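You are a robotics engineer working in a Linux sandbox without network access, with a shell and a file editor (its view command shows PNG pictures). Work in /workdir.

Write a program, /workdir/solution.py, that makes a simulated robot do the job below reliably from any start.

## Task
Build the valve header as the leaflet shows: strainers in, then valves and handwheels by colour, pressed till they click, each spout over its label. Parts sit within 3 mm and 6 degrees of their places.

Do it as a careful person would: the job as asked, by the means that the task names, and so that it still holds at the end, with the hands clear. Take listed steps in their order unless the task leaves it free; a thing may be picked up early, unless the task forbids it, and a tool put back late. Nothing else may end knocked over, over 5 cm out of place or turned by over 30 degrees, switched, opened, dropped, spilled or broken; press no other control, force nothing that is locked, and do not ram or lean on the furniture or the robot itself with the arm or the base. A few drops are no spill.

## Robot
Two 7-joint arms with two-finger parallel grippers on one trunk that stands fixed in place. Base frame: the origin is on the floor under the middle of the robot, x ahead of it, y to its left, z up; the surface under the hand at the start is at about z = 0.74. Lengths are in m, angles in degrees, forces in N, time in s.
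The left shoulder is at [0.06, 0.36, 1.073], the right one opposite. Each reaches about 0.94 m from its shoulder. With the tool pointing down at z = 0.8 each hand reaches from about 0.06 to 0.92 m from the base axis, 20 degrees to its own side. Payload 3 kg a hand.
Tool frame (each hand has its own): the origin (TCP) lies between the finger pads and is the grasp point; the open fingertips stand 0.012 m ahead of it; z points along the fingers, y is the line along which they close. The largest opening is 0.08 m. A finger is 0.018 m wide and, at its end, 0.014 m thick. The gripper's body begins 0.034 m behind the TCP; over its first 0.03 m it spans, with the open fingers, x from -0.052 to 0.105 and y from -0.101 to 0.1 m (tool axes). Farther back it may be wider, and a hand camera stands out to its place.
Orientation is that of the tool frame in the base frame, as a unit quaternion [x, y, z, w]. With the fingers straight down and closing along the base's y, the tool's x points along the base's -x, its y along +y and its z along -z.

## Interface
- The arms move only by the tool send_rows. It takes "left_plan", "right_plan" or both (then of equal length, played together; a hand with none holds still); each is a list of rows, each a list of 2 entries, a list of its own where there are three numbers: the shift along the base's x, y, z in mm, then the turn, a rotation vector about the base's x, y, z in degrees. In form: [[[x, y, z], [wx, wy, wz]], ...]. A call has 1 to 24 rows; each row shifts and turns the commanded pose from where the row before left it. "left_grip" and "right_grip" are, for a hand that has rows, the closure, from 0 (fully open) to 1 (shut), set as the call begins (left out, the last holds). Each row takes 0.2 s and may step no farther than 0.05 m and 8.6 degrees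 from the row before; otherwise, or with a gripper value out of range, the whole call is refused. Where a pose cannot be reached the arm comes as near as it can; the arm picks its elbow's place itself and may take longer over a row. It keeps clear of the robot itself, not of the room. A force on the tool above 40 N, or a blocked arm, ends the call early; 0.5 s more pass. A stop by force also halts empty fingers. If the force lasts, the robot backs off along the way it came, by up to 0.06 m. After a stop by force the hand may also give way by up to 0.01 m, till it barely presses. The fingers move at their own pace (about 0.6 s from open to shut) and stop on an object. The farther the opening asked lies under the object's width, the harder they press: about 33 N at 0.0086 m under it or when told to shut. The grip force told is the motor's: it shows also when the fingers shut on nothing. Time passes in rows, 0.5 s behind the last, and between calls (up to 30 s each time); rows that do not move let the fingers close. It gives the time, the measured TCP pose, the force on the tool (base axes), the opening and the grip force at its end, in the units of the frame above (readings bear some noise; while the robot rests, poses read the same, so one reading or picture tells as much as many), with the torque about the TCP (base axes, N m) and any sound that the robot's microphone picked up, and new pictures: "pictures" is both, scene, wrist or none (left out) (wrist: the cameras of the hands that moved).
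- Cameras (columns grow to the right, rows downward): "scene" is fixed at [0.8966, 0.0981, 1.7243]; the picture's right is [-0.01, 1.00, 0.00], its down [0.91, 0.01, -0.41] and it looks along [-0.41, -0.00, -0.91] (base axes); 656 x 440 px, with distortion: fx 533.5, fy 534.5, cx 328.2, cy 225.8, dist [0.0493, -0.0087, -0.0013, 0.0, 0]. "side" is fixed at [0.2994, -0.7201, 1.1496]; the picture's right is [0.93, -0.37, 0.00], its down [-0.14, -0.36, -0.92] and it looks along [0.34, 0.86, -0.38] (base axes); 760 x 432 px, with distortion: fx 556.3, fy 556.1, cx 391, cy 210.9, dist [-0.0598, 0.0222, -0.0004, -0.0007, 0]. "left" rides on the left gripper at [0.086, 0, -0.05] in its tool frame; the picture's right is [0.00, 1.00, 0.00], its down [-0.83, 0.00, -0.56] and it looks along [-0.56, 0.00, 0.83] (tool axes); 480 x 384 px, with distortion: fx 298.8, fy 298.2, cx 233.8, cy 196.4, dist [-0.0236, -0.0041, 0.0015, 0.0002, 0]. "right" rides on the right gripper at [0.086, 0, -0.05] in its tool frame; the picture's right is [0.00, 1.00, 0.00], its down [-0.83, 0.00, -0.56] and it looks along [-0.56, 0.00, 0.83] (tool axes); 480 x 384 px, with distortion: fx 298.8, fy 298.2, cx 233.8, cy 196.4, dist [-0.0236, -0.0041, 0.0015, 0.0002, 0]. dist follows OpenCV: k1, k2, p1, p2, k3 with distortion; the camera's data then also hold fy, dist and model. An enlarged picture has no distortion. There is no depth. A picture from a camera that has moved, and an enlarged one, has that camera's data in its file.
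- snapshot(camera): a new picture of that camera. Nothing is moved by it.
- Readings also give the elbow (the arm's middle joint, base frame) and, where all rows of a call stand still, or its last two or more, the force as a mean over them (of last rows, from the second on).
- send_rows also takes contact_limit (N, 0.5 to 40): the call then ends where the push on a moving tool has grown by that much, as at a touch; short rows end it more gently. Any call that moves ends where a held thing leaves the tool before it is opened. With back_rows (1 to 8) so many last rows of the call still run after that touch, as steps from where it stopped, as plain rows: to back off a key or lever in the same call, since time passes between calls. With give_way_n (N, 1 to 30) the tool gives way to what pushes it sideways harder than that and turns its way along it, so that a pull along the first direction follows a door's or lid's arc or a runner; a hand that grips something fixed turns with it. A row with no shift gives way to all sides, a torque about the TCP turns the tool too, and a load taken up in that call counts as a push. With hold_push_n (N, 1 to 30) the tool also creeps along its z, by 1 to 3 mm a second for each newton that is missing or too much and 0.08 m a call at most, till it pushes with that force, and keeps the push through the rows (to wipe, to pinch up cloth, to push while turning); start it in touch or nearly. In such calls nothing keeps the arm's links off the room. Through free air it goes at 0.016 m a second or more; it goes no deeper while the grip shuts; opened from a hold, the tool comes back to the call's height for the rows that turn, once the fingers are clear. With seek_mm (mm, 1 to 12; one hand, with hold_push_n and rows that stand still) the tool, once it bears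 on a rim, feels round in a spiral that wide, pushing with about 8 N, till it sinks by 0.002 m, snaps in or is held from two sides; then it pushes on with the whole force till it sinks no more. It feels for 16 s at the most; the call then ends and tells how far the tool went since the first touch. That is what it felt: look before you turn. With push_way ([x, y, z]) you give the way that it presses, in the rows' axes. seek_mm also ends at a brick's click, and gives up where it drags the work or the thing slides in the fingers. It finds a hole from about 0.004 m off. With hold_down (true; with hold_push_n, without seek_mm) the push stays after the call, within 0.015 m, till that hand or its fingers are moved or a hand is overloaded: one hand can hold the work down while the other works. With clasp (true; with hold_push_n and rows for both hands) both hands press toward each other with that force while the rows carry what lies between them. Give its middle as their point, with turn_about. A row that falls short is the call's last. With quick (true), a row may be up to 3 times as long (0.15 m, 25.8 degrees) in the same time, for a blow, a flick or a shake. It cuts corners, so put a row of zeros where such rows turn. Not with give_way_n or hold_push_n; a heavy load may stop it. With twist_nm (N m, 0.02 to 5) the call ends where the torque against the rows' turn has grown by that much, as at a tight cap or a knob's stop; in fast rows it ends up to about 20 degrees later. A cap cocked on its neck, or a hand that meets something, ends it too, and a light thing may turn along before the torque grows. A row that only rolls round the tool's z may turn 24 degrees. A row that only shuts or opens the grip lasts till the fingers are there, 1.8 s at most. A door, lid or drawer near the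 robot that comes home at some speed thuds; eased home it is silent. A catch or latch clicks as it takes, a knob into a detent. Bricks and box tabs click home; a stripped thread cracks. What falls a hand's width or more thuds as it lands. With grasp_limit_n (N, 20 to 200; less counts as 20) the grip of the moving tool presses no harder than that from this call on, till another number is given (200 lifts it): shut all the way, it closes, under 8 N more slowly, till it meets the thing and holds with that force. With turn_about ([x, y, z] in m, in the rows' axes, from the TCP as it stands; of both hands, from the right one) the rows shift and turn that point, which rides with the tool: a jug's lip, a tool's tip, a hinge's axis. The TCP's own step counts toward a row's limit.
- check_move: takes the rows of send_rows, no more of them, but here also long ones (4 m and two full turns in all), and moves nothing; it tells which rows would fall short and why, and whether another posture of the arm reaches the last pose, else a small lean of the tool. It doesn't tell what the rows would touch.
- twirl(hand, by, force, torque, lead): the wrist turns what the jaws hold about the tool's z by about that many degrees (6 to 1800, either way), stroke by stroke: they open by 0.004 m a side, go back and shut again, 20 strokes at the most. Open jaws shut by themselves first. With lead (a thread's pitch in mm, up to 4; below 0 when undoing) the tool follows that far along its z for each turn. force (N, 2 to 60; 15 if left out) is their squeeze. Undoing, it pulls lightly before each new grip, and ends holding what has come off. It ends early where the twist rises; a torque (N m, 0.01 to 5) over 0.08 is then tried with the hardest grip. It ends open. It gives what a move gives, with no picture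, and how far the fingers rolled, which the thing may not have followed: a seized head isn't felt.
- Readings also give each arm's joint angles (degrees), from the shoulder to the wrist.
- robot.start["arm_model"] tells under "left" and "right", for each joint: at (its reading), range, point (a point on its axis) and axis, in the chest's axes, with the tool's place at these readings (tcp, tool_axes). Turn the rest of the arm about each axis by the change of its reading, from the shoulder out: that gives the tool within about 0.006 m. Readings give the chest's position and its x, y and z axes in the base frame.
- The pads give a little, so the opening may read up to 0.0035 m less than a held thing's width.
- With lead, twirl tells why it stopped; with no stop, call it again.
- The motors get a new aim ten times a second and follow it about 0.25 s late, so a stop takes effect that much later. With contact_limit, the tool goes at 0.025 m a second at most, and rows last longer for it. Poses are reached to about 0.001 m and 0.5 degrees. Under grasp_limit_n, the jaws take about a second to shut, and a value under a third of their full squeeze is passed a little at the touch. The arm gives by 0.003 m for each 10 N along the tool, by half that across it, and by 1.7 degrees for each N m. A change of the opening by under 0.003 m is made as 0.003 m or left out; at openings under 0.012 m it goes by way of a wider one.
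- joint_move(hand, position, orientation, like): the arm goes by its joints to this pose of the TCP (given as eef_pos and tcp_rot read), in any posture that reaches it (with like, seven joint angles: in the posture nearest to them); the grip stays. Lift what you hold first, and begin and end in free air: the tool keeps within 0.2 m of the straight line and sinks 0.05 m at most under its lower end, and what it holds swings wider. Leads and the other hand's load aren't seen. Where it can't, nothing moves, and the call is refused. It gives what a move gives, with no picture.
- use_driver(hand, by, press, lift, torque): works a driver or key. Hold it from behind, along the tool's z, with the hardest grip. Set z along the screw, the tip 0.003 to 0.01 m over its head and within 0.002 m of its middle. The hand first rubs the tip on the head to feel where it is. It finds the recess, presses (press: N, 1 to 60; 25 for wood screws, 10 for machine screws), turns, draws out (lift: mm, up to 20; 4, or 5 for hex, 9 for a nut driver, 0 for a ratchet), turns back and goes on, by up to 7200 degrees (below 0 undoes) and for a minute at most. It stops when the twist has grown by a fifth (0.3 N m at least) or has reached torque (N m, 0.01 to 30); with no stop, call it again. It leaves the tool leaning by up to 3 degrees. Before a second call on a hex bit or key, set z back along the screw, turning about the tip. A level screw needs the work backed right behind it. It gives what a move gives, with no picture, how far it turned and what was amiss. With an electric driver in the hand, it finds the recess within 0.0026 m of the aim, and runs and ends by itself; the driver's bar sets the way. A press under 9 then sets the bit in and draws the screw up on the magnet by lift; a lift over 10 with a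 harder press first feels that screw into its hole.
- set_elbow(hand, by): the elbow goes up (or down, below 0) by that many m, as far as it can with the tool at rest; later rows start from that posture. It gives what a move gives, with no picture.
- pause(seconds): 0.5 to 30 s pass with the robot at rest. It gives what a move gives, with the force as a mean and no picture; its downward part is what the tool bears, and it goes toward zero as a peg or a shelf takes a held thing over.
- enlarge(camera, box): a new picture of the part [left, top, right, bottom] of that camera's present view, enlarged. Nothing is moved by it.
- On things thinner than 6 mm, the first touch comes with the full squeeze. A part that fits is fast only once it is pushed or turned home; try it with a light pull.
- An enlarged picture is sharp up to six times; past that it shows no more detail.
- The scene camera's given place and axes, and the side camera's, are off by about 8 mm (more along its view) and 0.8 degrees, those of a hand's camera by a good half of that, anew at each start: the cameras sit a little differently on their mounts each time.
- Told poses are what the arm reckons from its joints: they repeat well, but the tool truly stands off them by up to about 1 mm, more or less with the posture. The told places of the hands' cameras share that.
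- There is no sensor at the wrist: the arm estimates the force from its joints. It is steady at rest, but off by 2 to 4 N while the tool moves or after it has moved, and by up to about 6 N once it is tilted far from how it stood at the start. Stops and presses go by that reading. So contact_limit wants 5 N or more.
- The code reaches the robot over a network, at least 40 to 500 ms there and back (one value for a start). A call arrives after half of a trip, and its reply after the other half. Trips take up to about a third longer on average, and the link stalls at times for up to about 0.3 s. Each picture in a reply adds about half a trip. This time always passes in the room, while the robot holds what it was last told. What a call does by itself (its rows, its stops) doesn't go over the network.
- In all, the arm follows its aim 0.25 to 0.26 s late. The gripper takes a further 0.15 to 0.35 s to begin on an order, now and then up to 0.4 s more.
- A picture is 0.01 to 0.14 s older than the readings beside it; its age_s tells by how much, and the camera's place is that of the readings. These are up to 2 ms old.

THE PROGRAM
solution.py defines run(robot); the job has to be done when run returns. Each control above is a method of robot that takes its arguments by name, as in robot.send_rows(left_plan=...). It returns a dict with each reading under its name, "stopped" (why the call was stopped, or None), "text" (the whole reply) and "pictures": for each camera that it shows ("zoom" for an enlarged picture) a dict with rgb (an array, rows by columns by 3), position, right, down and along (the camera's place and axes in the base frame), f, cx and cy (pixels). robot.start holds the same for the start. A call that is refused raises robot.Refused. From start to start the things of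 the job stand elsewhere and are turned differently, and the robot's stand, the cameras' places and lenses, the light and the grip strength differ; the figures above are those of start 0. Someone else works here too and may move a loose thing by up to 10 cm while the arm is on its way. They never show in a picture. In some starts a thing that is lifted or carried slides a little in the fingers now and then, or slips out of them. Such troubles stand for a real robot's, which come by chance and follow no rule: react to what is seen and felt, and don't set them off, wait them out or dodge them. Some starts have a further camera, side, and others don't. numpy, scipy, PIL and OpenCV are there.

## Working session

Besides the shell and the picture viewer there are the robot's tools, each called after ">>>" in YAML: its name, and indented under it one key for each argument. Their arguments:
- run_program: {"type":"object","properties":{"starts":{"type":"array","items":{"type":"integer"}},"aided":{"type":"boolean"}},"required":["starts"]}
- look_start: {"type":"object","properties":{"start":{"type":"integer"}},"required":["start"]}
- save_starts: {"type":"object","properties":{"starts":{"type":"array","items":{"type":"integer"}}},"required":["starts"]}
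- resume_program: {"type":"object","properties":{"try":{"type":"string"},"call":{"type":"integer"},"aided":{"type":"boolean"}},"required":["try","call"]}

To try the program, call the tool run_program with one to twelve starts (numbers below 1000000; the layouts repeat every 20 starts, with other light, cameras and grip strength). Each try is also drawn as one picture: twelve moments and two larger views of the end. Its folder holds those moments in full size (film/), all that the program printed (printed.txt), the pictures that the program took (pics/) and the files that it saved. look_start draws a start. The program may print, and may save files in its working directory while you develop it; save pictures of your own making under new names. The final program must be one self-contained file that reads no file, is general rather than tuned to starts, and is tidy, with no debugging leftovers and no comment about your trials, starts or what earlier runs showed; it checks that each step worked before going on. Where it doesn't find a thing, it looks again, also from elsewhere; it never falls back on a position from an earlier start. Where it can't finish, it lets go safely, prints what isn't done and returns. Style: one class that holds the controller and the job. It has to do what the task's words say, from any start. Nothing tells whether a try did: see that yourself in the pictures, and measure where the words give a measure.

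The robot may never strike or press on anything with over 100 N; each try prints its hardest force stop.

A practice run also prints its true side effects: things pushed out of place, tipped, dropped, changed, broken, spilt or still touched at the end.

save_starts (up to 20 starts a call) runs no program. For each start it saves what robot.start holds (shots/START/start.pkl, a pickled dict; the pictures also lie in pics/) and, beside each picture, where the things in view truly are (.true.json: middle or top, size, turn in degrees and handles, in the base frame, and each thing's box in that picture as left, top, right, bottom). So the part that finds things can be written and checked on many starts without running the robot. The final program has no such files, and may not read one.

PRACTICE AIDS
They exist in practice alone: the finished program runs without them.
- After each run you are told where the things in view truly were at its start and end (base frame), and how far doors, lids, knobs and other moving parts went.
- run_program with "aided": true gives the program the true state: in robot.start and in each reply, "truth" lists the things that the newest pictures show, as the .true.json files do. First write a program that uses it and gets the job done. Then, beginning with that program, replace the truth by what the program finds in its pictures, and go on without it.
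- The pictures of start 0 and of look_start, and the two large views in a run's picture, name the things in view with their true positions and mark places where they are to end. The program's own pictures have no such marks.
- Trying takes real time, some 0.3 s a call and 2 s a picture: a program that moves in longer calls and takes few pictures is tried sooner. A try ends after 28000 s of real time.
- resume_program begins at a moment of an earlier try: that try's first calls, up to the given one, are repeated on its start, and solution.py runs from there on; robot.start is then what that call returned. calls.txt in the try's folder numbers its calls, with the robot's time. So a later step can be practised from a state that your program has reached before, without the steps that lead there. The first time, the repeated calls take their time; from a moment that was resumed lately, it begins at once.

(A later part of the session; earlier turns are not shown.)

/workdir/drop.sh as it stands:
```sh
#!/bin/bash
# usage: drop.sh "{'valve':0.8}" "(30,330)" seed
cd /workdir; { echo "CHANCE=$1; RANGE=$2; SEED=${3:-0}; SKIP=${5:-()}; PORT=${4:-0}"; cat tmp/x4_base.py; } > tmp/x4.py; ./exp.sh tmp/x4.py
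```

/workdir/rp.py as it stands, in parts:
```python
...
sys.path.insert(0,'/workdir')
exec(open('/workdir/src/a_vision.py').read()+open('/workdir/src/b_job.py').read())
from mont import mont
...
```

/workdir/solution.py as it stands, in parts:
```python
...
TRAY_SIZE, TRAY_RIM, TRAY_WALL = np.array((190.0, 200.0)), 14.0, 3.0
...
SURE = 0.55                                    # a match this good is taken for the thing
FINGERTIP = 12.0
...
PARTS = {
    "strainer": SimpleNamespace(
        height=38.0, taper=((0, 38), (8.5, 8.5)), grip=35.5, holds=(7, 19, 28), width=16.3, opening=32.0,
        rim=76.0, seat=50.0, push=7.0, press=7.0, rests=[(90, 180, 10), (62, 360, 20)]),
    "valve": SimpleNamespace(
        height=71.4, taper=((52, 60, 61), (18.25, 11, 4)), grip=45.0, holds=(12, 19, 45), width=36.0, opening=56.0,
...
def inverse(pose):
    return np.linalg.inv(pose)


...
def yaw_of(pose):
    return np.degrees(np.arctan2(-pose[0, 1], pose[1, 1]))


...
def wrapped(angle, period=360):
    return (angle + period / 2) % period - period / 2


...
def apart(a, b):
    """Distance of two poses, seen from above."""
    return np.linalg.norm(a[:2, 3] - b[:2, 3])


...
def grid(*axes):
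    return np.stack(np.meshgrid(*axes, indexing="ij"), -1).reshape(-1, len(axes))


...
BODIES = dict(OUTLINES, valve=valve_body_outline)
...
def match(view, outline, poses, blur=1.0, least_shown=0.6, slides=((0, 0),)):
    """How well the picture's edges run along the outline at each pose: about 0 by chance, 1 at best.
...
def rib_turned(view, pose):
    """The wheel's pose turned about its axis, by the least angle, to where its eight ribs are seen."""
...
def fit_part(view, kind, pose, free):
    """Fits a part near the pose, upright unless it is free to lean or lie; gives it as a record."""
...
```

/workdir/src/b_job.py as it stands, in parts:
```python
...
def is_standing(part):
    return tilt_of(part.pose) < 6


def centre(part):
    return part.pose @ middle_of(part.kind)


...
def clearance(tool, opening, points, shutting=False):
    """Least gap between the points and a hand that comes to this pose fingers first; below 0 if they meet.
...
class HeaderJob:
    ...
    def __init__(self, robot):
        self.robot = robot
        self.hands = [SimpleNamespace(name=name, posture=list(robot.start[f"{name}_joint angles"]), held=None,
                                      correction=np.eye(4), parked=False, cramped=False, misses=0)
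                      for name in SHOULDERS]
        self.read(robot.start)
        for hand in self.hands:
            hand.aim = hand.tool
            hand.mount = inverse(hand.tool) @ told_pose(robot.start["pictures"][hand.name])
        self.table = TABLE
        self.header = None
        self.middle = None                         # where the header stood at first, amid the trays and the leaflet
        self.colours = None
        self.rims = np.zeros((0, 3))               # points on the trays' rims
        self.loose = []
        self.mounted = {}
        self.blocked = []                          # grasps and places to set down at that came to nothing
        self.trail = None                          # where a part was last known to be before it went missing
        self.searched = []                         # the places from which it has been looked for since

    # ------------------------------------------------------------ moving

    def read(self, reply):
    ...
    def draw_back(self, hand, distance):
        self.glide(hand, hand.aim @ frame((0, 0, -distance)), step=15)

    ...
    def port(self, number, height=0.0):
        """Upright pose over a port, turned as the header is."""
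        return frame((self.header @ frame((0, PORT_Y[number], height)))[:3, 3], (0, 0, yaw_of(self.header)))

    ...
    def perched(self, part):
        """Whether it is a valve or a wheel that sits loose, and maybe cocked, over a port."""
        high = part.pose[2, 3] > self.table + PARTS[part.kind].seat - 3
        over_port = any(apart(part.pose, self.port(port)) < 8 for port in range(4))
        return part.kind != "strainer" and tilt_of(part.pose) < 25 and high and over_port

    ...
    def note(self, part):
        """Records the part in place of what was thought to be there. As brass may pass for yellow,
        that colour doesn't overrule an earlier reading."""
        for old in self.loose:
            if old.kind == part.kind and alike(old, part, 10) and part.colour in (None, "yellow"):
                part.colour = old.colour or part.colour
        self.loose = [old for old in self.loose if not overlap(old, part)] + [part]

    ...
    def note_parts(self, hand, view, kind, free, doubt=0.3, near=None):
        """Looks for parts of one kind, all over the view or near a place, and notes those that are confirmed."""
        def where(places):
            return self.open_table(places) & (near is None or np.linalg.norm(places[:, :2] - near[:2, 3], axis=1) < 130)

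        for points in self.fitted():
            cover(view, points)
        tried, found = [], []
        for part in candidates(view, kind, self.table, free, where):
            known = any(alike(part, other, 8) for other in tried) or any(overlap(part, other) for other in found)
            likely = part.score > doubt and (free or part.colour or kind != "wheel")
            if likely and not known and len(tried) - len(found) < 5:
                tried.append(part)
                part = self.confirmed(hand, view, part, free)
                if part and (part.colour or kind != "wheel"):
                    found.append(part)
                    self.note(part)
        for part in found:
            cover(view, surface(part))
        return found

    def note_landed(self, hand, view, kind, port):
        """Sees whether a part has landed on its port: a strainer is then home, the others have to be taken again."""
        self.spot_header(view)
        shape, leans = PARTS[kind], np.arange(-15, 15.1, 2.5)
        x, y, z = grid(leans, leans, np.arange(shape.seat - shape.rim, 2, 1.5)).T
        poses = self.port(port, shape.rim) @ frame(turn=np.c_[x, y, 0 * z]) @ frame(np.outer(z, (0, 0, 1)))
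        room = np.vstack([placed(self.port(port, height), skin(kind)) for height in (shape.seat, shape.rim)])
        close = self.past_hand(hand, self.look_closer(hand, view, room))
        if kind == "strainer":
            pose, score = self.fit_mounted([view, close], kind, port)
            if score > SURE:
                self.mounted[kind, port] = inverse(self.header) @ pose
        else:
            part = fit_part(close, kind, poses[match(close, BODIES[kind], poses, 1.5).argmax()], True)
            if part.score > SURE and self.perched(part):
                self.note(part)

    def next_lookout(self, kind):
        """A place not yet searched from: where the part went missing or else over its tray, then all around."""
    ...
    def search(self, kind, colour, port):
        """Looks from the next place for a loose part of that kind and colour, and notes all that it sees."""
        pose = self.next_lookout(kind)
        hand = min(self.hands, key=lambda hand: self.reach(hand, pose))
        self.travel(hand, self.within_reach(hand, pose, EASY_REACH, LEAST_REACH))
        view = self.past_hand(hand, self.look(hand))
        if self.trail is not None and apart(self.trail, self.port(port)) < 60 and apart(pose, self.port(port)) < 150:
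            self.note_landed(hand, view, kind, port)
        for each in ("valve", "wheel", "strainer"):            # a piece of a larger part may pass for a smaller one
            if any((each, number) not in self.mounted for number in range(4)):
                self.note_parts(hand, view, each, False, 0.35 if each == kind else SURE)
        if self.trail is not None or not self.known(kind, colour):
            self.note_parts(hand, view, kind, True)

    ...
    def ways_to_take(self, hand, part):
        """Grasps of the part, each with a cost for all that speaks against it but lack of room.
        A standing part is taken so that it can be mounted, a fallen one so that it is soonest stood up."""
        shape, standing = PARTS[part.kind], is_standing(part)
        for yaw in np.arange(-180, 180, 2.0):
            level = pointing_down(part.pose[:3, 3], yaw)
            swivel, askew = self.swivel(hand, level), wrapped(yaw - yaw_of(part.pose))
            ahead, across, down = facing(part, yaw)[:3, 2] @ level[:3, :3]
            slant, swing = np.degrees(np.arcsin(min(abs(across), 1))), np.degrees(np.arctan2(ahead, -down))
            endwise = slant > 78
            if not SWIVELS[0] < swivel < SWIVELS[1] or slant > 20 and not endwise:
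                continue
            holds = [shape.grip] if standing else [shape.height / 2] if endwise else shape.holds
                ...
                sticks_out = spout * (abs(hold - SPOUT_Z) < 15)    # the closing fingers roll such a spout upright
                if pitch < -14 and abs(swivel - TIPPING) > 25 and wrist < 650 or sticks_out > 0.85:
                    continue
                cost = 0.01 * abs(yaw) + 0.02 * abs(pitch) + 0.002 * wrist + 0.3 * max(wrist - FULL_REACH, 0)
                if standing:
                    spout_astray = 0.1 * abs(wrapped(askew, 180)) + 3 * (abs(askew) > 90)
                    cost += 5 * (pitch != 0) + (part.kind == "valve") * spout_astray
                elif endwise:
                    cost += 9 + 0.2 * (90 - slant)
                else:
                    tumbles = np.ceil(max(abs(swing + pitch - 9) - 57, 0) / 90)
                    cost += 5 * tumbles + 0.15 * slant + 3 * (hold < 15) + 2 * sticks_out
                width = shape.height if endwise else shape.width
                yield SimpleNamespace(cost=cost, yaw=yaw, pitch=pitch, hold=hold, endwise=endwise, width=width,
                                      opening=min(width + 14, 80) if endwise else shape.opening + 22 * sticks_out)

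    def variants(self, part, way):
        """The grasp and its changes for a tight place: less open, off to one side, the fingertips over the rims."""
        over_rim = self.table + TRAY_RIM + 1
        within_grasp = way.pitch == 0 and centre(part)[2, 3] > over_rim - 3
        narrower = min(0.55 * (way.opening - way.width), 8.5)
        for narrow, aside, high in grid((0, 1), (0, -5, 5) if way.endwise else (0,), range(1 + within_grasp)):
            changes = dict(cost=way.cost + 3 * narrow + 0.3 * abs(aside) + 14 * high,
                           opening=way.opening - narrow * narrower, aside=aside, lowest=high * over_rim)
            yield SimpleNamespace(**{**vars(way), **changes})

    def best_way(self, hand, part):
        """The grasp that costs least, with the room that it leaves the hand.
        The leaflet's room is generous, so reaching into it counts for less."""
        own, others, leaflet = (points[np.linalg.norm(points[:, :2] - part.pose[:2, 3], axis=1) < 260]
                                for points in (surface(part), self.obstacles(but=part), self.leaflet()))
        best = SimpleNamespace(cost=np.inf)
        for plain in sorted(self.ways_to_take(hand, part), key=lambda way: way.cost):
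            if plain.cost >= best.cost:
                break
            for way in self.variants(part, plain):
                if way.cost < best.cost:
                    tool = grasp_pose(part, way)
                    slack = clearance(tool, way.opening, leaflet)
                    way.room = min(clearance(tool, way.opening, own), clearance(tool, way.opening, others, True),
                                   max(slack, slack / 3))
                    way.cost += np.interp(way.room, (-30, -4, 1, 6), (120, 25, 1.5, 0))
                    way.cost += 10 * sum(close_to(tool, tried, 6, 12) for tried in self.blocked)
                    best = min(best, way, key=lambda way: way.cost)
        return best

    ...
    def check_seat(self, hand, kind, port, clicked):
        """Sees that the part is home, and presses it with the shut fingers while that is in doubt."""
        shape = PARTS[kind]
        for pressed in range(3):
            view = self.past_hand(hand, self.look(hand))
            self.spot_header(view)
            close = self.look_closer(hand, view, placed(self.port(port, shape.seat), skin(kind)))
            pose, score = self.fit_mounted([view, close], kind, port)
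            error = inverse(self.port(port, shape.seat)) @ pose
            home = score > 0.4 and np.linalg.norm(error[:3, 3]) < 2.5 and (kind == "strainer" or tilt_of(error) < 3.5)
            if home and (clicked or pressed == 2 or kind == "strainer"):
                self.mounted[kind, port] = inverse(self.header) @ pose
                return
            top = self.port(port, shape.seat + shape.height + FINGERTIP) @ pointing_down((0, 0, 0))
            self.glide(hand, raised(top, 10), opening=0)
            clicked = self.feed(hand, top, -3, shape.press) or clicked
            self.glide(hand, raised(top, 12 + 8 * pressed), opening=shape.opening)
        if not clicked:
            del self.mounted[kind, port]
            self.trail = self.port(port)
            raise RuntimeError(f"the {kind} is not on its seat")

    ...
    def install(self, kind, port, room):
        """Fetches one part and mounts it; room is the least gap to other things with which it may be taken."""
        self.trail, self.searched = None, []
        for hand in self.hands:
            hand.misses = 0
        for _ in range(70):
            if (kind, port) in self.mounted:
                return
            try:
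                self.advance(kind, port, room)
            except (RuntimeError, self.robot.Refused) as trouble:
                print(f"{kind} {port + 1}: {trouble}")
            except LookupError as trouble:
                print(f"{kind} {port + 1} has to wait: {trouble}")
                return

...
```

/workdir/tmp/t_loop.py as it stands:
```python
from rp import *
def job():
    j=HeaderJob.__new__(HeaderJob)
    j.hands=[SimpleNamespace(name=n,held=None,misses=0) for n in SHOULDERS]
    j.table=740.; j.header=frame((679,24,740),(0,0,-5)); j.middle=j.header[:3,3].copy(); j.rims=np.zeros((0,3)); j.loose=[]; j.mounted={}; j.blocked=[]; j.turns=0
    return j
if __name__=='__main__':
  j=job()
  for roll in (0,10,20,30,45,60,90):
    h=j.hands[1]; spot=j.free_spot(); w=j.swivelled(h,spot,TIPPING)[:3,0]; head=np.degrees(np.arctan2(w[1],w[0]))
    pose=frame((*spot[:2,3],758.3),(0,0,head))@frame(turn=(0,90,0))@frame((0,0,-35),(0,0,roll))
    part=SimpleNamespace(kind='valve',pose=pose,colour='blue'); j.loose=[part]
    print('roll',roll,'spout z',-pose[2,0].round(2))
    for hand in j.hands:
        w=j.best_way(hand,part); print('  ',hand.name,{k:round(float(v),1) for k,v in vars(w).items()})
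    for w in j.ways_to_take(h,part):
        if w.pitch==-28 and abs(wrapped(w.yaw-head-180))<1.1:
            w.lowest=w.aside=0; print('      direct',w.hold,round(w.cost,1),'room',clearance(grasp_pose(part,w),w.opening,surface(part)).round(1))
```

```bash
cd /workdir && python3 - <<'EOF'
p='src/b_job.py'; s=open(p).read()
def rep(a,b):
    global s
    assert s.count(a)==1, (s.count(a), a)
    s=s.replace(a,b)
rep('''        self.searched = []                         # the places from which it has been looked for since
''','''        self.searched = []                         # the places from which it has been looked for since
        self.relaid = 0                            # how often it has been put down without coming to stand
        self.redone = False                        # whether it has been taken off its place to be set straighter
''')
rep('''        A standing part is taken so that it can be mounted, a fallen one so that it is soonest stood up."""
        shape, standing = PARTS[part.kind], is_standing(part)
''','''        A standing part is taken so that it can be mounted, a fallen one so that it is soonest stood up."""
        shape, standing, detour = PARTS[part.kind], is_standing(part), 5 + 8 * self.relaid
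''')
rep('''                    cost += 9 + 0.2 * (90 - slant)
''','''                    cost += detour + 4 + 0.2 * (90 - slant)
''')
rep('''                    cost += 5 * tumbles + 0.15''','''                    cost += detour * tumbles + 0.15''')
rep('''        self.note(part)
        self.draw_back(hand, 60)
''','''        self.note(part)
        self.relaid = 0 if is_standing(part) else self.relaid + 1
        self.draw_back(hand, 60)
''')
rep('''        """Sees that the part is home, and presses it with the shut fingers while that is in doubt."""''',
    '''        """Sees that the part is home, and presses it with the shut fingers while that is in doubt.
        A wheel that turned as it was let go is not pressed, but left to be taken and set once more."""''')
rep('''                self.mounted[kind, port] = inverse(self.header) @ pose
                return
            top =''','''                self.mounted[kind, port] = inverse(self.header) @ pose
                return
            if kind == "wheel" and home and not (pressed or self.redone):
                self.redone = abs(wrapped(yaw_of(rib_turned(close, pose)) - yaw_of(self.header), 45)) > 4.5
                if self.redone:
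                    break
            top =''')
rep('''            raise RuntimeError(f"the {kind} is not on its seat")''','''            raise RuntimeError(f"the {kind} does not sit right")''')
rep('''        self.trail, self.searched = None, []
        for hand in self.hands:
            hand.misses = 0
''','''        self.trail, self.searched, self.relaid, self.redone = None, [], 0, False
        for hand in self.hands:
            hand.misses = 0
''')
open(p,'w').write(s)
EOF
sed -i 's/j.turns=0/j.relaid=int(__import__("os").environ.get("N",0))/' tmp/t_loop.py; N=1 PYTHONPATH=$PYTHONPATH:. python3 tmp/t_loop.py | grep -v direct | cut -c1-75
./drop.sh "{'valve':0.8}" "(60,300)" 11 0 && sed -i 's/- yaw_of(self.header), 45)) > 4.5/- yaw_of(self.header), 45)) > 0.6/' solution.py && grep -c "45)) > 0.6" solution.py
```

```text
roll 0 spout z 1.0
   left {'cost': 14.7, 'yaw': -42.0, 'pitch': -14.0, 'hold': 19.0, 'endwise
   right {'cost': 4.0, 'yaw': 138.0, 'pitch': -28.0, 'hold': 45.0, 'endwise
roll 10 spout z 0.98
   left {'cost': 14.4, 'yaw': -32.0, 'pitch': -14.0, 'hold': 19.0, 'endwise
   right {'cost': 4.7, 'yaw': 148.0, 'pitch': -28.0, 'hold': 45.0, 'endwise
roll 20 spout z 0.94
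   left {'cost': 14.7, 'yaw': -42.0, 'pitch': -14.0, 'hold': 19.0, 'endwise
   right {'cost': 4.4, 'yaw': 138.0, 'pitch': -28.0, 'hold': 45.0, 'endwise
roll 30 spout z 0.87
   left {'cost': 14.4, 'yaw': -32.0, 'pitch': -14.0, 'hold': 19.0, 'endwise
   right {'cost': 4.7, 'yaw': 148.0, 'pitch': -28.0, 'hold': 45.0, 'endwise
roll 45 spout z 0.71
   left {'cost': 14.7, 'yaw': -42.0, 'pitch': -14.0, 'hold': 19.0, 'endwise
   right {'cost': 4.7, 'yaw': 138.0, 'pitch': -28.0, 'hold': 45.0, 'endwise
roll 60 spout z 0.5
   left {'cost': 14.4, 'yaw': -32.0, 'pitch': -14.0, 'hold': 19.0, 'endwise
   right {'cost': 7.5, 'yaw': 160.0, 'pitch': -28.0, 'hold': 45.0, 'endwise
roll 90 spout z 0.0
   left {'cost': 14.7, 'yaw': -44.0, 'pitch': 0.0, 'hold': 19.0, 'endwise':
   right {'cost': 4.2, 'yaw': 136.0, 'pitch': -28.0, 'hold': 19.0, 'endwise
built
1
```

>>> run_program:
  starts: [108,2,13]
  aided: true

```text
start 108: the program ran to its end; ended at 1703 s after 1005 calls; force stops 0; side effects: none; picture: runs/039_start108/film.png
truly, at the start (base frame, m): copper header middle [0.659, 0.025, 0.778], turned -95.0 degrees; mesh strainer middle [0.721, -0.198, 0.764], turned -84.0 degrees; mesh strainer middle [0.725, -0.244, 0.764], turned -84.0 degrees; mesh strainer middle [0.73, -0.29, 0.764], turned -84.0 degrees; mesh strainer middle [0.735, -0.335, 0.764], turned -84.0 degrees; red push-fit valve middle [0.712, 0.285, 0.781], turned -90.0 degrees; red handwheel middle [0.665, -0.228, 0.753], turned -84.0 degrees; blue push-fit valve middle [0.622, 0.385, 0.781], turned -90.0 degrees; blue handwheel middle [0.609, -0.324, 0.753], turned -84.0 degrees; yellow push-fit valve middle [0.712, 0.385, 0.781], turned -90.0 degrees; yellow handwheel middle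 [0.675, -0.317, 0.753], turned -84.0 degrees; green push-fit valve middle [0.622, 0.285, 0.781], turned -90.0 degrees; green handwheel middle [0.6, -0.234, 0.753], turned -84.0 degrees; handwheel tray middle [0.662, -0.273, 0.747], turned -84.0 degrees; valve tray middle [0.665, 0.335, 0.747], turned -90.0 degrees
truly, at the end (base frame, m): copper header middle [0.659, 0.025, 0.778], turned -95.0 degrees; mesh strainer middle [0.67, -0.096, 0.809], turned -87.0 degrees; mesh strainer middle [0.676, -0.016, 0.809], turned -90.0 degrees; mesh strainer middle [0.683, 0.064, 0.809], turned -89.0 degrees; mesh strainer middle [0.689, 0.143, 0.809], turned 10.0 degrees; red push-fit valve middle [0.682, 0.144, 0.825], turned -95.0 degrees; red handwheel middle [0.69, 0.143, 0.858], turned -94.0 degrees; blue push-fit valve middle [0.675, 0.064, 0.825], turned -95.0 degrees; blue handwheel middle [0.683, 0.064, 0.858], turned -94.0 degrees; yellow push-fit valve middle [0.668, -0.015, 0.825], turned -95.0 degrees; yellow handwheel middle [0.676, -0.016, 0.858], turned -93.0 degrees; green push-fit valve middle [0.661, -0.095, 0.825], turned -95.0 degrees; green handwheel middle [0.669, -0.096, 0.858], turned -94.0 degrees; valve tray middle [0.666, 0.336, 0.747], turned -90.0 degrees
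strainer 4: the strainer slipped out of the right hand
valve 1: the valve slipped out of the left hand
valve 3: the valve slipped out of the left hand
valve 4: the valve slipped out of the left hand
valve 4: the valve slipped out of the left hand
wheel 2: the wheel does not sit right
wheel 2 has to wait: there is no room to take the wheel
wheel 4: the wheel does not sit right
wheel 4 has to wait: there is no room to take the wheel
The header is built.
calls 1005 time 1703 cpu 101

start 2: the program ran to its end; ended at 1736 s after 984 calls; force stops 0; side effects: none; picture: runs/039_start2/film.png
truly, at the start (base frame, m): copper header middle [0.617, 0.133, 0.778], turned -85.0 degrees; mesh strainer middle [0.681, -0.106, 0.764], turned -90.0 degrees; mesh strainer middle [0.681, -0.152, 0.764], turned -90.0 degrees; mesh strainer middle [0.681, -0.198, 0.764], turned -90.0 degrees; mesh strainer middle [0.681, -0.244, 0.764], turned -90.0 degrees; red push-fit valve middle [0.662, 0.385, 0.781], turned -90.0 degrees; red handwheel middle [0.623, -0.13, 0.753], turned -90.0 degrees; blue push-fit valve middle [0.572, 0.485, 0.781], turned -90.0 degrees; blue handwheel middle [0.557, -0.22, 0.753], turned -90.0 degrees; yellow push-fit valve middle [0.662, 0.485, 0.781], turned -90.0 degrees; yellow handwheel middle [0.623, -0.22, 0.753], turned -90.0 degrees; green push-fit valve middle [0.572, 0.385, 0.781], turned -90.0 degrees; green handwheel middle [0.557, -0.13, 0.753], turned -90.0 degrees; valve tray middle [0.615, 0.435, 0.747], turned -90.0 degrees; handwheel tray middle [0.615, -0.175, 0.747], turned -90.0 degrees; header leaflet middle [0.836, 0.12, 0.873], turned -92.0 degrees
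truly, at the end (base frame, m): copper header middle [0.618, 0.133, 0.778], turned -85.0 degrees; mesh strainer middle [0.648, 0.015, 0.809], turned -85.0 degrees; mesh strainer middle [0.641, 0.095, 0.809], turned -85.0 degrees; mesh strainer middle [0.634, 0.174, 0.809], turned -88.0 degrees; mesh strainer middle [0.628, 0.254, 0.809], turned -84.0 degrees; red push-fit valve middle [0.619, 0.253, 0.825], turned -85.0 degrees; red handwheel middle [0.627, 0.254, 0.858], turned -84.0 degrees; blue push-fit valve middle [0.626, 0.174, 0.825], turned -85.0 degrees; blue handwheel middle [0.634, 0.174, 0.858], turned -85.0 degrees; yellow push-fit valve middle [0.633, 0.094, 0.825], turned -85.0 degrees; yellow handwheel middle [0.641, 0.095, 0.858], turned -85.0 degrees; green push-fit valve middle [0.64, 0.014, 0.825], turned -85.0 degrees; green handwheel middle [0.648, 0.015, 0.858], turned -86.0 degrees; valve tray middle [0.619, 0.425, 0.747], turned -92.0 degrees
valve 2: the valve slipped out of the left hand
valve 2 has to wait: there is no room to take the valve
valve 2: the fingers did not close on the valve
valve 2: the fingers did not close on the valve
valve 2: the fingers did not close on the valve
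valve 2: the fingers did not close on the valve
valve 2: the fingers did not close on the valve
valve 2: the fingers did not close on the valve
valve 2: the fingers did not close on the valve
wheel 2: the wheel does not sit right
wheel 2 has to wait: there is no room to take the wheel
wheel 4: the wheel does not sit right
wheel 4 has to wait: there is no room to take the wheel
wheel 2: the wheel does not sit right
wheel 4: the wheel does not sit right
The header is built.
calls 984 time 1736 cpu 136

start 13: the program ran to its end; ended at 1429 s after 870 calls; force stops 0; side effects: none; picture: runs/039_start13/film.png
truly, at the start (base frame, m): copper header middle [0.705, -0.01, 0.778], turned -92.0 degrees; mesh strainer middle [0.781, -0.256, 0.764], turned -90.0 degrees; mesh strainer middle [0.781, -0.302, 0.764], turned -90.0 degrees; mesh strainer middle [0.781, -0.348, 0.764], turned -90.0 degrees; mesh strainer middle [0.781, -0.394, 0.764], turned -90.0 degrees; red push-fit valve middle [0.762, 0.235, 0.781], turned -90.0 degrees; red handwheel middle [0.723, -0.28, 0.753], turned -90.0 degrees; blue push-fit valve middle [0.672, 0.335, 0.781], turned -90.0 degrees; blue handwheel middle [0.657, -0.37, 0.753], turned -90.0 degrees; yellow push-fit valve middle [0.762, 0.335, 0.781], turned -90.0 degrees; yellow handwheel middle [0.723, -0.37, 0.753], turned -90.0 degrees; green push-fit valve middle [0.672, 0.235, 0.781], turned -90.0 degrees; green handwheel middle [0.657, -0.28, 0.753], turned -90.0 degrees; valve tray middle [0.715, 0.285, 0.747], turned -90.0 degrees; handwheel tray middle [0.715, -0.325, 0.747], turned -90.0 degrees; header leaflet middle [0.942, -0.02, 0.873], turned -90.0 degrees
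truly, at the end (base frame, m): copper header middle [0.705, -0.01, 0.778], turned -92.0 degrees; mesh strainer middle [0.721, -0.132, 0.809], turned -92.0 degrees; mesh strainer middle [0.724, -0.052, 0.809], turned -92.0 degrees; mesh strainer middle [0.727, 0.029, 0.809], turned -91.0 degrees; mesh strainer middle [0.729, 0.109, 0.809], turned -86.0 degrees; red push-fit valve middle [0.721, 0.109, 0.825], turned -92.0 degrees; red handwheel middle [0.729, 0.109, 0.858], turned -91.0 degrees; blue push-fit valve middle [0.719, 0.029, 0.825], turned -92.0 degrees; blue handwheel middle [0.727, 0.029, 0.858], turned -48.0 degrees; yellow push-fit valve middle [0.716, -0.051, 0.825], turned -92.0 degrees; yellow handwheel middle [0.724, -0.051, 0.858], turned -91.0 degrees; green push-fit valve middle [0.713, -0.131, 0.825], turned -92.0 degrees; green handwheel middle [0.721, -0.131, 0.858], turned -92.0 degrees
valve 4: the valve slipped out of the left hand
wheel 1: the wheel does not sit right
wheel 1 has to wait: there is no room to take the wheel
wheel 2: the wheel does not sit right
wheel 2 has to wait: there is no room to take the wheel
wheel 3: the wheel slipped out of the left hand
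wheel 1: the wheel does not sit right
The header is built.
calls 870 time 1429 cpu 57
```

```bash
cd /workdir; grep -n "DROP\|LIES" runs/039_start2/log.txt | cut -c1-140; awk '/install valve 1 -20/{f=1} f' runs/039_start2/log.txt | grep -v "zoomfit\|confirm\|  header" | sed 's/ Q .*//' | cut -c1-150 | head -75
```

```text
326:[258 p70] DROP valve yellow 656.3 303.4 926.8 r 0.2 0.0 2.4
327:[260 p71]    LIES yellow push-fit valve 651 349 788 tilt 17 yaw -92.0
[403 p119] install valve 1 -20
[403 p119]   WAY left cost 4.3 room 7.4 yaw 12.0 pitch 0 hold 45 end False open 61 aside 0 high False
[403 p119]   WAY right cost 30.7 room 4.6 yaw 40.0 pitch -14 hold 45 end False open 71 aside 0 high False
[403 p119] pick left valve yellow 0.76 659.3 337.5 754.2 r -17.2 -0.5 -1.8 yellow -20
[403 p119]   WAY left cost 4.3 room 7.4 yaw 12.0 pitch 0 hold 45 end False open 61 aside 0 high False
[404 p119]       l 14 660.0 350.7 854.0 yaw 11.6 pitch -0.2 F 0.4 1.3 -1.1 w 61.1  
[409 p124]   AGAIN valve yellow 0.78 691.5 414.2 763.3 tilt 90 head 91
[409 p124]   WAY left cost 10.9 room 4.3 yaw 0.0 pitch 0.0 hold 35.7 end True open 80 aside 0 high False
[409 p124]   WAY right cost 47.9 room 1.4 yaw 12.0 pitch -28.0 hold 35.7 end True open 80 aside 0 high False
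[409 p124] pick left valve yellow 0.78 691.9 378.5 763.5 r -3.0 -125.6 -124.9 yellow -20
[409 p124]   WAY left cost 10.9 room 4.3 yaw 0.0 pitch 0.0 hold 35.7 end True open 80 aside 0 high False
[410 p124]       l 14 691.7 413.5 855.0 yaw 0.0 pitch 0.2 F -0.5 0.0 -0.1 w 80.0  
[412 p126]   AGAIN valve yellow 0.75 691.6 414.4 763.6 tilt 91 head 90
[412 p126]   WAY left cost 10.9 room 4.3 yaw 0.0 pitch 0.0 hold 35.7 end True open 80 aside 0 high False
[413 p126]       l 3 692.2 414.5 855.0 yaw 0.0 pitch -0.1 F -0.5 0.3 -0.3 w 80.0  
[414 p126]       l 24 691.5 414.1 801.8 yaw 0.0 pitch -0.1 F -1.1 0.7 -1.2 w 80.0  
[415 p126]       l 2 691.7 414.3 800.8 yaw 0.0 pitch -0.1 F -1.3 0.1 -0.9 w 80.0  
[417 p128]   AGAIN valve yellow 0.54 691.7 414.4 763.0 tilt 91 head 90
[418 p128]       l 3 691.7 414.3 800.8 yaw 0.0 pitch -0.1 F -1.4 0.2 -1.0 w 80.0  
[419 p128]       l 24 691.9 414.2 765.6 yaw 0.0 pitch -0.1 F -1.7 1.1 -1.3 w 80.0  
[420 p128]       l 1 692.2 414.2 766.1 yaw 0.0 pitch 0.1 F -1.7 0.0 0.7 w 61.3  
[421 p128]       l 1 692.0 414.2 765.3 yaw 0.0 pitch 0.1 F -0.2 0.0 -1.5 w 80.0  
[421 p128] PRINT valve 2: the fingers did not close on the valve
[421 p128]   WAY left cost 11.5 room 3.2 yaw 0.0 pitch -14.0 hold 35.7 end True open 80 aside 0 high False
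[421 p128]   WAY right cost 48.2 room 1.7 yaw 10.0 pitch -28.0 hold 35.7 end True open 80 aside 0 high False
[421 p128] pick left valve yellow 0.54 691.7 378.7 763.5 r -85.7 35.7 35.2 yellow -20
[421 p128]   WAY left cost 11.5 room 3.2 yaw 0.0 pitch -14.0 hold 35.7 end True open 80 aside 0 high False
[422 p128]       l 7 692.3 414.1 854.9 yaw 0.0 pitch 0.1 F -1.4 2.1 -1.4 w 80.0  
[424 p130]   AGAIN valve yellow 0.77 691.8 409.7 763.4 tilt 91 head 90
[424 p130]   WAY left cost 11.1 room 4.3 yaw 0.0 pitch -14.0 hold 35.7 end True open 80 aside 0 high False
[425 p130]       l 3 692.0 409.6 854.7 yaw 0.0 pitch 0.1 F -0.6 1.3 -1.8 w 80.0  
[426 p130]       l 24 691.9 409.2 801.1 yaw 0.0 pitch 0.2 F 0.8 1.6 -1.1 w 80.0  
[427 p130]       l 2 691.9 409.2 801.3 yaw 0.0 pitch 0.1 F 0.8 1.5 -1.1 w 80.0  
[429 p132]   AGAIN valve yellow 0.52 691.9 409.7 763.1 tilt 91 head 89
[430 p132]       l 5 691.2 409.3 803.7 yaw 0.1 pitch -13.8 F -2.2 1.6 -2.4 w 80.0  
[431 p132]       l 24 691.4 409.5 766.4 yaw 0.0 pitch -14.0 F -0.6 2.3 -1.7 w 80.0  
[432 p132]       l 1 691.3 409.6 766.4 yaw 0.0 pitch -14.0 F -0.7 2.3 -1.7 w 80.0  
[433 p132]       l 1 691.3 409.8 766.7 yaw 0.2 pitch -14.1 F -0.8 1.7 1.7 w 61.9  
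[434 p132]       l 1 691.3 410.0 766.5 yaw 0.1 pitch -13.8 F -1.9 2.1 -0.2 w 80.0  
[434 p132] PRINT valve 2: the fingers did not close on the valve
[434 p132]   WAY left cost 12.5 room 4.2 yaw 0.0 pitch 0.0 hold 35.7 end True open 80 aside 5 high False
[434 p132]   WAY right cost 47.2 room 1.5 yaw 10.0 pitch -28.0 hold 35.7 end True open 80 aside 0 high False
[434 p132] pick left valve yellow 0.52 691.5 374.0 763.7 r -85.7 35.3 33.9 yellow -20
[434 p132]   WAY left cost 12.5 room 4.2 yaw 0.0 pitch 0.0 hold 35.7 end True open 80 aside 5 high False
[435 p132]       l 17 686.5 410.0 855.2 yaw -0.0 pitch -0.1 F -1.1 -0.5 -1.5 w 80.0  
[438 p135]   AGAIN valve yellow 0.76 691.9 396.9 763.0 tilt 91 head 89
[438 p135]   WAY left cost 11.0 room 4.2 yaw -2.0 pitch 0.0 hold 35.7 end True open 80 aside 0 high False
[438 p135]   WAY right cost 44.2 room 1.4 yaw 10.0 pitch -28.0 hold 35.7 end True open 80 aside 0 high False
[438 p135] pick left valve yellow 0.76 691.2 361.2 763.4 r -5.4 -126.7 -125.3 yellow -20
[438 p135]   WAY left cost 11.0 room 4.2 yaw -2.0 pitch 0.0 hold 35.7 end True open 80 aside 0 high False
[439 p135]       l 3 691.4 396.5 855.8 yaw -1.9 pitch -0.1 F -0.1 3.8 -2.6 w 80.0  
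[441 p137]   AGAIN valve yellow 0.75 691.7 396.8 763.5 tilt 91 head 89
[441 p137]   WAY left cost 11.0 room 4.2 yaw -2.0 pitch 0.0 hold 35.7 end True open 80 aside 0 high False
[442 p137]       l 3 691.4 396.6 855.8 yaw -1.9 pitch -0.1 F 0.0 3.8 -2.6 w 80.0  
[443 p137]       l 24 691.6 396.9 800.7 yaw -1.9 pitch -0.1 F 1.0 0.9 -1.5 w 80.0  
[444 p137]       l 2 691.6 397.0 800.9 yaw -1.9 pitch -0.1 F 1.0 0.9 -1.5 w 80.0  
[446 p139]   AGAIN valve yellow 0.66 691.9 396.7 763.3 tilt 91 head 89
[447 p139]       l 3 692.4 396.2 800.7 yaw -1.9 pitch -0.1 F 0.7 0.6 -1.8 w 80.0  
[448 p139]       l 23 692.2 396.5 765.9 yaw -1.9 pitch -0.1 F -1.6 2.3 -0.8 w 80.0  
[449 p139]       l 1 692.0 396.4 766.4 yaw -1.9 pitch -0.1 F -1.6 2.2 -1.6 w 61.3  
[450 p139]       l 1 692.0 396.4 766.4 yaw -1.9 pitch -0.1 F -1.3 2.8 -1.9 w 80.0  
[450 p139] PRINT valve 2: the fingers did not close on the valve
[450 p139]   WAY left cost 11.2 room 4.2 yaw -2.0 pitch -14.0 hold 35.7 end True open 80 aside 0 high False
[450 p139]   WAY right cost 44.2 room 1.4 yaw 10.0 pitch -28.0 hold 35.7 end True open 80 aside 0 high False
[450 p139] pick left valve yellow 0.66 691.0 361.0 764.0 r 2.6 128.2 125.8 yellow -20
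[450 p139]   WAY left cost 11.2 room 4.2 yaw -2.0 pitch -14.0 hold 35.7 end True open 80 aside 0 high False
[451 p139]       l 7 691.7 396.1 854.7 yaw -1.9 pitch -0.1 F -0.2 0.3 -1.4 w 80.0  
[453 p141]   AGAIN valve yellow 0.78 691.5 392.2 763.5 tilt 91 head 88
[453 p141]   WAY left cost 11.7 room 2.4 yaw -2.0 pitch -14.0 hold 35.7 end True open 80 aside 0 high False
[454 p141]       l 3 691.2 392.0 855.4 yaw -1.9 pitch -0.1 F -0.6 1.4 -0.2 w 80.0  
[455 p141]       l 24 691.4 391.9 801.1 yaw -1.9 pitch -0.1 F 1.0 1.7 0.0 w 80.0  
[456 p141]       l 2 691.4 391.9 801.2 yaw -1.9 pitch -0.1 F 1.0 1.9 0.0 w 80.0  
[458 p143]   AGAIN valve yellow 0.52 691.3 391.9 763.4 tilt 91 head 87
[459 p143]       l 5 690.9 391.6 803.9 yaw -2.0 pitch -13.8 F -1.8 -0.8 -3.4 w 80.0  
[460 p143]       l 24 691.6 391.9 766.3 yaw -2.0 pitch -13.8 F -2.0 1.4 -1.7 w 80.0  
```

```bash
cd /workdir && awk '/install valve 1 -20/{f=1} f' runs/039_start2/log.txt | grep -v "zoomfit\|confirm\|  header" | sed 's/ Q .*//' | cut -c1-150 | awk '/did not close/{n++} n>=6' | grep -v "WAY right\|^\S* \S* pick" | head -60; grep -h "end True" runs/0{2[2-9],3[0-6]}*/log.txt -B1 | grep "pick.*valve" | wc -l
```

```text
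[489 p153] PRINT valve 2: the fingers did not close on the valve
[489 p153]   WAY left cost 16.6 room 0.5 yaw -14.0 pitch 0.0 hold 35.7 end True open 80 aside 0 high False
[489 p153]   WAY left cost 16.6 room 0.5 yaw -14.0 pitch 0.0 hold 35.7 end True open 80 aside 0 high False
[490 p153]       l 17 691.7 376.8 855.4 yaw -14.2 pitch 0.2 F -0.5 -0.1 -2.1 w 80.0  
[493 p156]   AGAIN valve yellow 0.73 692.2 368.6 763.1 tilt 91 head 87
[493 p156]   WAY left cost 13.7 room 0.7 yaw -4.0 pitch 0.0 hold 35.7 end True open 80 aside 0 high False
[494 p156]       l 12 692.2 369.2 855.9 yaw -4.2 pitch 0.1 F 0.4 0.5 0.9 w 80.0  
[495 p156]       l 24 691.9 368.4 801.9 yaw -4.2 pitch 0.1 F -1.7 1.6 -1.7 w 80.0  
[496 p156]       l 2 691.9 368.5 802.1 yaw -4.2 pitch 0.1 F -1.7 1.6 -1.8 w 80.0  
[499 p159]   AGAIN valve yellow 0.50 692.2 368.2 763.0 tilt 91 head 87
[500 p159]       l 3 691.9 368.5 802.0 yaw -4.2 pitch 0.1 F -1.6 1.7 -1.7 w 80.0  
[501 p159]       l 23 691.7 368.4 766.5 yaw -4.2 pitch -0.0 F -0.6 1.7 -0.9 w 80.0  
[502 p159]       l 1 691.7 368.4 766.6 yaw -4.2 pitch 0.0 F -0.4 1.3 -0.6 w 61.2  
[503 p159]       l 1 691.8 368.4 766.6 yaw -4.1 pitch 0.0 F -0.4 1.5 -0.5 w 80.0  
[503 p159] PRINT valve 2: the fingers did not close on the valve
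[503 p159]   WAY left cost 16.1 room 0.6 yaw 8.0 pitch 0.0 hold 35.7 end True open 80 aside 0 high False
[503 p159]   WAY left cost 16.1 room 0.6 yaw 8.0 pitch 0.0 hold 35.7 end True open 80 aside 0 high False
[504 p159]       l 17 692.2 367.9 855.5 yaw 7.9 pitch 0.0 F -2.5 -0.4 -1.1 w 80.0  
[507 p162]   AGAIN valve yellow 0.72 692.0 361.0 763.3 tilt 91 head 86
[507 p162]   WAY left cost 14.1 room 0.9 yaw -12.0 pitch 0.0 hold 35.7 end True open 80 aside 0 high False
[508 p162]       l 14 691.9 361.4 856.0 yaw -11.9 pitch -0.1 F -0.8 1.4 -0.9 w 80.0  
[509 p162]       l 24 692.0 361.0 801.6 yaw -11.9 pitch -0.1 F -1.2 0.9 -1.6 w 80.0  
[510 p162]       l 2 691.9 361.0 801.6 yaw -11.9 pitch -0.1 F -1.2 0.9 -1.7 w 80.0  
[512 p164]   AGAIN valve yellow 0.70 692.3 361.5 763.2 tilt 91 head 85
[513 p164]       l 3 692.6 362.0 801.7 yaw -11.9 pitch -0.1 F -1.1 1.4 -1.2 w 80.0  
[514 p164]       l 23 692.3 361.4 767.0 yaw -11.9 pitch -0.1 F 0.0 1.4 -1.1 w 80.0  
[515 p164]       l 1 692.4 361.5 767.0 yaw -11.9 pitch -0.1 F 0.5 1.3 -1.2 w 72.1  
[516 p164]       l 22 692.6 361.9 920.4 yaw -11.9 pitch -0.1 F -0.9 0.8 -2.5 w 72.1  
[516 p164] put_down left
[516 p164]   DOWN 420.7 67.7 762.0 yaw -44 pitch -0 part tilt 90
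[517 p164]       l 24 420.8 67.9 920.4 yaw -43.9 pitch -0.1 F 0.1 0.0 -3.4 w 72.1  
[518 p164]       l 1 420.8 68.0 920.3 yaw -43.9 pitch 0.0 F -0.1 0.0 -3.4 w 72.1  
[520 p166]   HELD valve 0.33 was -0.1 -35.7 -3.8 r -1.6 126.6 126.6 now -0.7 -35.4 -3.9 r -1.5 125.6 127.8
[520 p166]   DOWN 420.7 67.7 762.0 yaw -44 pitch -0 part tilt 90
[521 p166]       l 6 420.2 67.4 842.0 yaw -43.9 pitch -0.1 F 0.0 0.6 -3.0 w 72.1  
[522 p166]       l 24 419.8 67.3 780.7 yaw -43.9 pitch -0.1 F -0.5 1.2 -3.4 w 72.1  
[523 p166]       l 10 420.4 67.9 767.1 yaw -43.9 pitch -0.1 F -0.8 0.8 -2.8 w 72.1  
[524 p166]       l 12 420.4 67.6 761.8 yaw -43.9 pitch -0.1 F -0.1 0.2 -2.9 w 72.1  stopped in row 7 (left hand): the force on the tool changed 
[525 p166]       l 1 420.4 67.6 761.8 yaw -43.9 pitch -0.1 F -0.1 0.1 -2.7 w 80.0  
[526 p166]       l 9 420.0 68.1 822.3 yaw -43.9 pitch -0.1 F -1.8 2.5 -0.7 w 80.0  
[526 p166]   WAY left cost 4.2 room 1.7 yaw -134.0 pitch -28 hold 19 end False open 56 aside 0 high False
[526 p166]   WAY left cost 4.2 room 1.7 yaw -134.0 pitch -28 hold 19 end False open 56 aside 0 high False
[527 p166]       l 24 408.9 55.4 889.3 yaw -133.9 pitch 0.2 F 0.7 0.5 -3.1 w 55.9  
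[528 p166]       l 4 408.7 55.2 855.3 yaw -133.9 pitch 0.2 F -0.6 2.0 -0.6 w 55.9  
[531 p169]   AGAIN valve yellow 0.69 427.4 64.0 757.2 tilt 90 head 52
[531 p169]   WAY left cost 3.0 room 5.3 yaw -128.0 pitch -28 hold 19 end False open 56 aside 0 high False
[532 p169]       l 4 417.2 50.3 855.3 yaw -127.8 pitch 0.1 F 0.2 1.3 -0.3 w 55.9  
[533 p169]       l 24 417.7 50.7 797.0 yaw -127.9 pitch 0.1 F -1.5 2.0 -0.4 w 55.9  
[534 p169]       l 4 417.6 50.8 795.0 yaw -127.9 pitch 0.1 F -2.3 1.4 -0.1 w 55.9  
[536 p171]   AGAIN valve yellow 0.75 427.1 64.0 757.4 tilt 90 head 52
[537 p171]       l 8 417.7 50.8 800.5 yaw -128.4 pitch -27.9 F -1.3 1.1 -1.8 w 55.9  
[538 p171]       l 24 417.7 50.4 761.3 yaw -128.5 pitch -28.0 F 0.6 0.6 -1.3 w 55.9  
[539 p171]       l 2 417.7 50.5 761.4 yaw -128.5 pitch -28.0 F 0.5 0.6 -1.3 w 55.9  
[540 p171]       l 1 417.7 50.5 760.6 yaw -128.3 pitch -28.0 F -0.1 1.9 -1.3 w 36.6  
[541 p171]       l 24 417.2 51.1 931.8 yaw -128.3 pitch -28.0 F -0.6 2.9 -3.7 w 36.6  
[541 p171] put_down left
[541 p171]   DOWN 420.7 67.7 762.2 yaw -134 pitch 54 part tilt 8
[542 p171]       l 18 421.0 67.6 931.3 yaw -133.9 pitch 54.2 F -1.2 2.0 -4.1 w 36.6  
[544 p173]   HELD valve 0.47 was 15.6 0.0 -11.7 r 39.6 -53.3 -65.5 now 15.6 -0.7 -10.3 r 40.2 -54.4 -64.8
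[544 p173]   DOWN 420.7 67.7 761.8 yaw -134 pitch 54 part tilt 10
5
```

```bash
cd /workdir && grep -h "wheel does not sit right" -A14 runs/039_start13/log.txt | grep -v "zoomfit\|  header" | sed 's/ Q .*//' | cut -c1-150 | head -18;  awk '/install wheel 0 -20/{f=1} f' runs/039_start13/log.txt | grep "WAY\|pick\|PRINT\|put_down" | head
```

```text
[493 p121] PRINT wheel 1: the wheel does not sit right
[493 p121] search wheel green 0
[494 p121]       r 5 680.6 -130.9 924.4 yaw -0.3 pitch 0.2 F 1.4 0.1 -0.3 w 49.2  
[495 p122] note_landed right  wheel 0
[496 p123]   confirm 0 wheel red 0.89 721.9 -280.7 753.5 tilt 0 head 0 -> same ERR -1.1 -0.7 0.0 yaw 0 tilt 0 red ha
[497 p124]   confirm 0 wheel yellow 0.44 660.3 -60.4 747.3 tilt 0 head 0 -> None 
[498 p125]   confirm 0 wheel yellow 0.39 661.2 -39.5 747.8 tilt 0 head 0 -> None 
[499 p126]   confirm 1 wheel None 0.57 715.9 -265.5 769.2 tilt 39 head 141 -> wheel red 0.68 717.6 -275.3 758.7 tilt 45 head 138 ERR -0.8 0.7 7.7 yaw 
[500 p127]   confirm 1 wheel green 0.54 826.4 -147.8 772.0 tilt 49 head 169 -> None 
--
[539 p139] PRINT wheel 2: the wheel does not sit right
[539 p139] search wheel yellow 1
[540 p139]       r 5 683.4 -50.6 924.7 yaw -0.2 pitch -0.1 F 0.5 0.3 -2.1 w 49.2  
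[541 p140] note_landed right  wheel 1
[543 p142]   confirm 0 wheel yellow 0.41 661.5 -38.9 748.1 tilt 0 head 0 -> None 
[544 p143]   confirm 0 wheel yellow 0.39 661.0 -59.8 748.3 tilt 0 head -0 -> None 
[545 p144]   confirm 1 wheel None 0.66 829.0 73.9 766.5 tilt 52 head -25 -> None 
[546 p145]   confirm 1 wheel None 0.63 661.0 106.4 760.5 tilt 106 head -179 -> wheel None 0.52 661.5 102.7 772.2 tilt 74 head -3 ERR -70.6 154.2 -80.2
[720 p188] pick right wheel green 0.85 721.0 -131.1 850.3 r 0.1 0.1 -2.1 green -20
[720 p188]   WAY right cost 38.7 room -7.4 yaw 0.0 pitch 0.0 hold 14.5 end False open 49 aside 0 high False
[725 p190]   WAY right cost 38.5 room -7.3 yaw 0.0 pitch 0.0 hold 14.5 end False open 49 aside 0 high False
[757 p198] PRINT wheel 1: the wheel does not sit right
[767 p207] pick right wheel green 0.82 720.9 -131.0 850.4 r 0.0 0.1 -2.1 green -20
[767 p207]   WAY right cost 40.4 room -7.8 yaw 0.0 pitch 0.0 hold 14.5 end False open 49 aside 0 high False
[770 p209]   WAY right cost 40.9 room -8.0 yaw 0.0 pitch 0.0 hold 14.5 end False open 49 aside 0 high False
[818 p219] pick right wheel yellow 0.82 723.8 -50.7 850.3 r -0.1 0.0 -2.1 yellow -20
[818 p219]   WAY right cost 40.0 room -7.7 yaw 0.0 pitch 0.0 hold 14.5 end False open 49 aside 0 high False
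[821 p221]   WAY right cost 39.5 room -7.6 yaw 0.0 pitch 0.0 hold 14.5 end False open 49 aside 0 high False
```

```bash
cd /workdir && python3 - <<'EOF'
p='src/b_job.py'; s=open(p).read()
def rep(a,b):
    global s
    assert s.count(a)==1, (s.count(a), a)
    s=s.replace(a,b)
rep('''        """The grasp and its changes for a tight place: less open, off to one side, the fingertips over the rims."""
        over_rim = self.table + TRAY_RIM + 1
        within_grasp = way.pitch == 0 and centre(part)[2, 3] > over_rim - 3
        narrower = min(0.55 * (way.opening - way.width), 8.5)
        for narrow, aside, high in grid((0, 1), (0, -5, 5) if way.endwise else (0,), range(1 + within_grasp)):
            changes = dict(cost=way.cost + 3 * narrow + 0.3 * abs(aside) + 14 * high,
''','''        """The grasp and its changes for a tight place: less open, off to one side, the fingertips over the rims.
        A valve is never taken by the middle of its ends, where a pad would sink into its bore."""
        over_rim = self.table + TRAY_RIM + 1
        over_middle = over_rim + FINGERTIP - centre(part)[2, 3]
        within_grasp = over_middle < (15 if way.pitch == 0 else 6)
        narrower = min(0.55 * (way.opening - way.width), 8.5)
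        sides = (0,) if not way.endwise else (-6, 6) if part.kind == "valve" else (0, -5, 5)
        for narrow, aside, high in grid((0, 1), sides, range(1 + within_grasp)):
            changes = dict(cost=way.cost + 3 * narrow + 0.3 * abs(aside) + high * max(over_middle, 1),
''')
rep('''        best = SimpleNamespace(cost=np.inf)
''','''        best, shutting = SimpleNamespace(cost=np.inf), not self.perched(part)  # what it is perched on is inside it
''')
rep('''clearance(tool, way.opening, others, True),''','''clearance(tool, way.opening, others, shutting),''')
rep('''        """Sees whether a part has landed on its port: a strainer is then home, the others have to be taken again."""''',
    '''        """Whether a part has landed on its port: a strainer is then home, the others have to be taken again."""''')
rep('''                self.mounted[kind, port] = inverse(self.header) @ pose
        else:
            part = fit_part(close, kind, poses[match(close, BODIES[kind], poses, 1.5).argmax()], True)
            if part.score > SURE and self.perched(part):
                self.note(part)
''','''                self.mounted[kind, port] = inverse(self.header) @ pose
            return score > SURE
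        part = fit_part(close, kind, poses[match(close, BODIES[kind], poses, 1.5).argmax()], True)
        landed = part.score > SURE and self.perched(part)
        if landed:
            self.note(part)
        return landed
''')
rep('''        if self.trail is not None and apart(self.trail, self.port(port)) < 60 and apart(pose, self.port(port)) < 150:
            self.note_landed(hand, view, kind, port)
''','''        lost_at_port = self.trail is not None and apart(self.trail, self.port(port)) < 60
        if lost_at_port and apart(pose, self.port(port)) < 150 and self.note_landed(hand, view, kind, port):
            return
''')
open(p,'w').write(s)
EOF
awk 'length>120{print FILENAME": "FNR": "length}' src/b_job.py
./drop.sh "{'valve':0.8}" "(60,300)" 11 0 && sed -i 's/- yaw_of(self.header), 45)) > 4.5/- yaw_of(self.header), 45)) > 1.0/' solution.py && grep -c "45)) > 1.0" solution.py
```

```text
built
1
```

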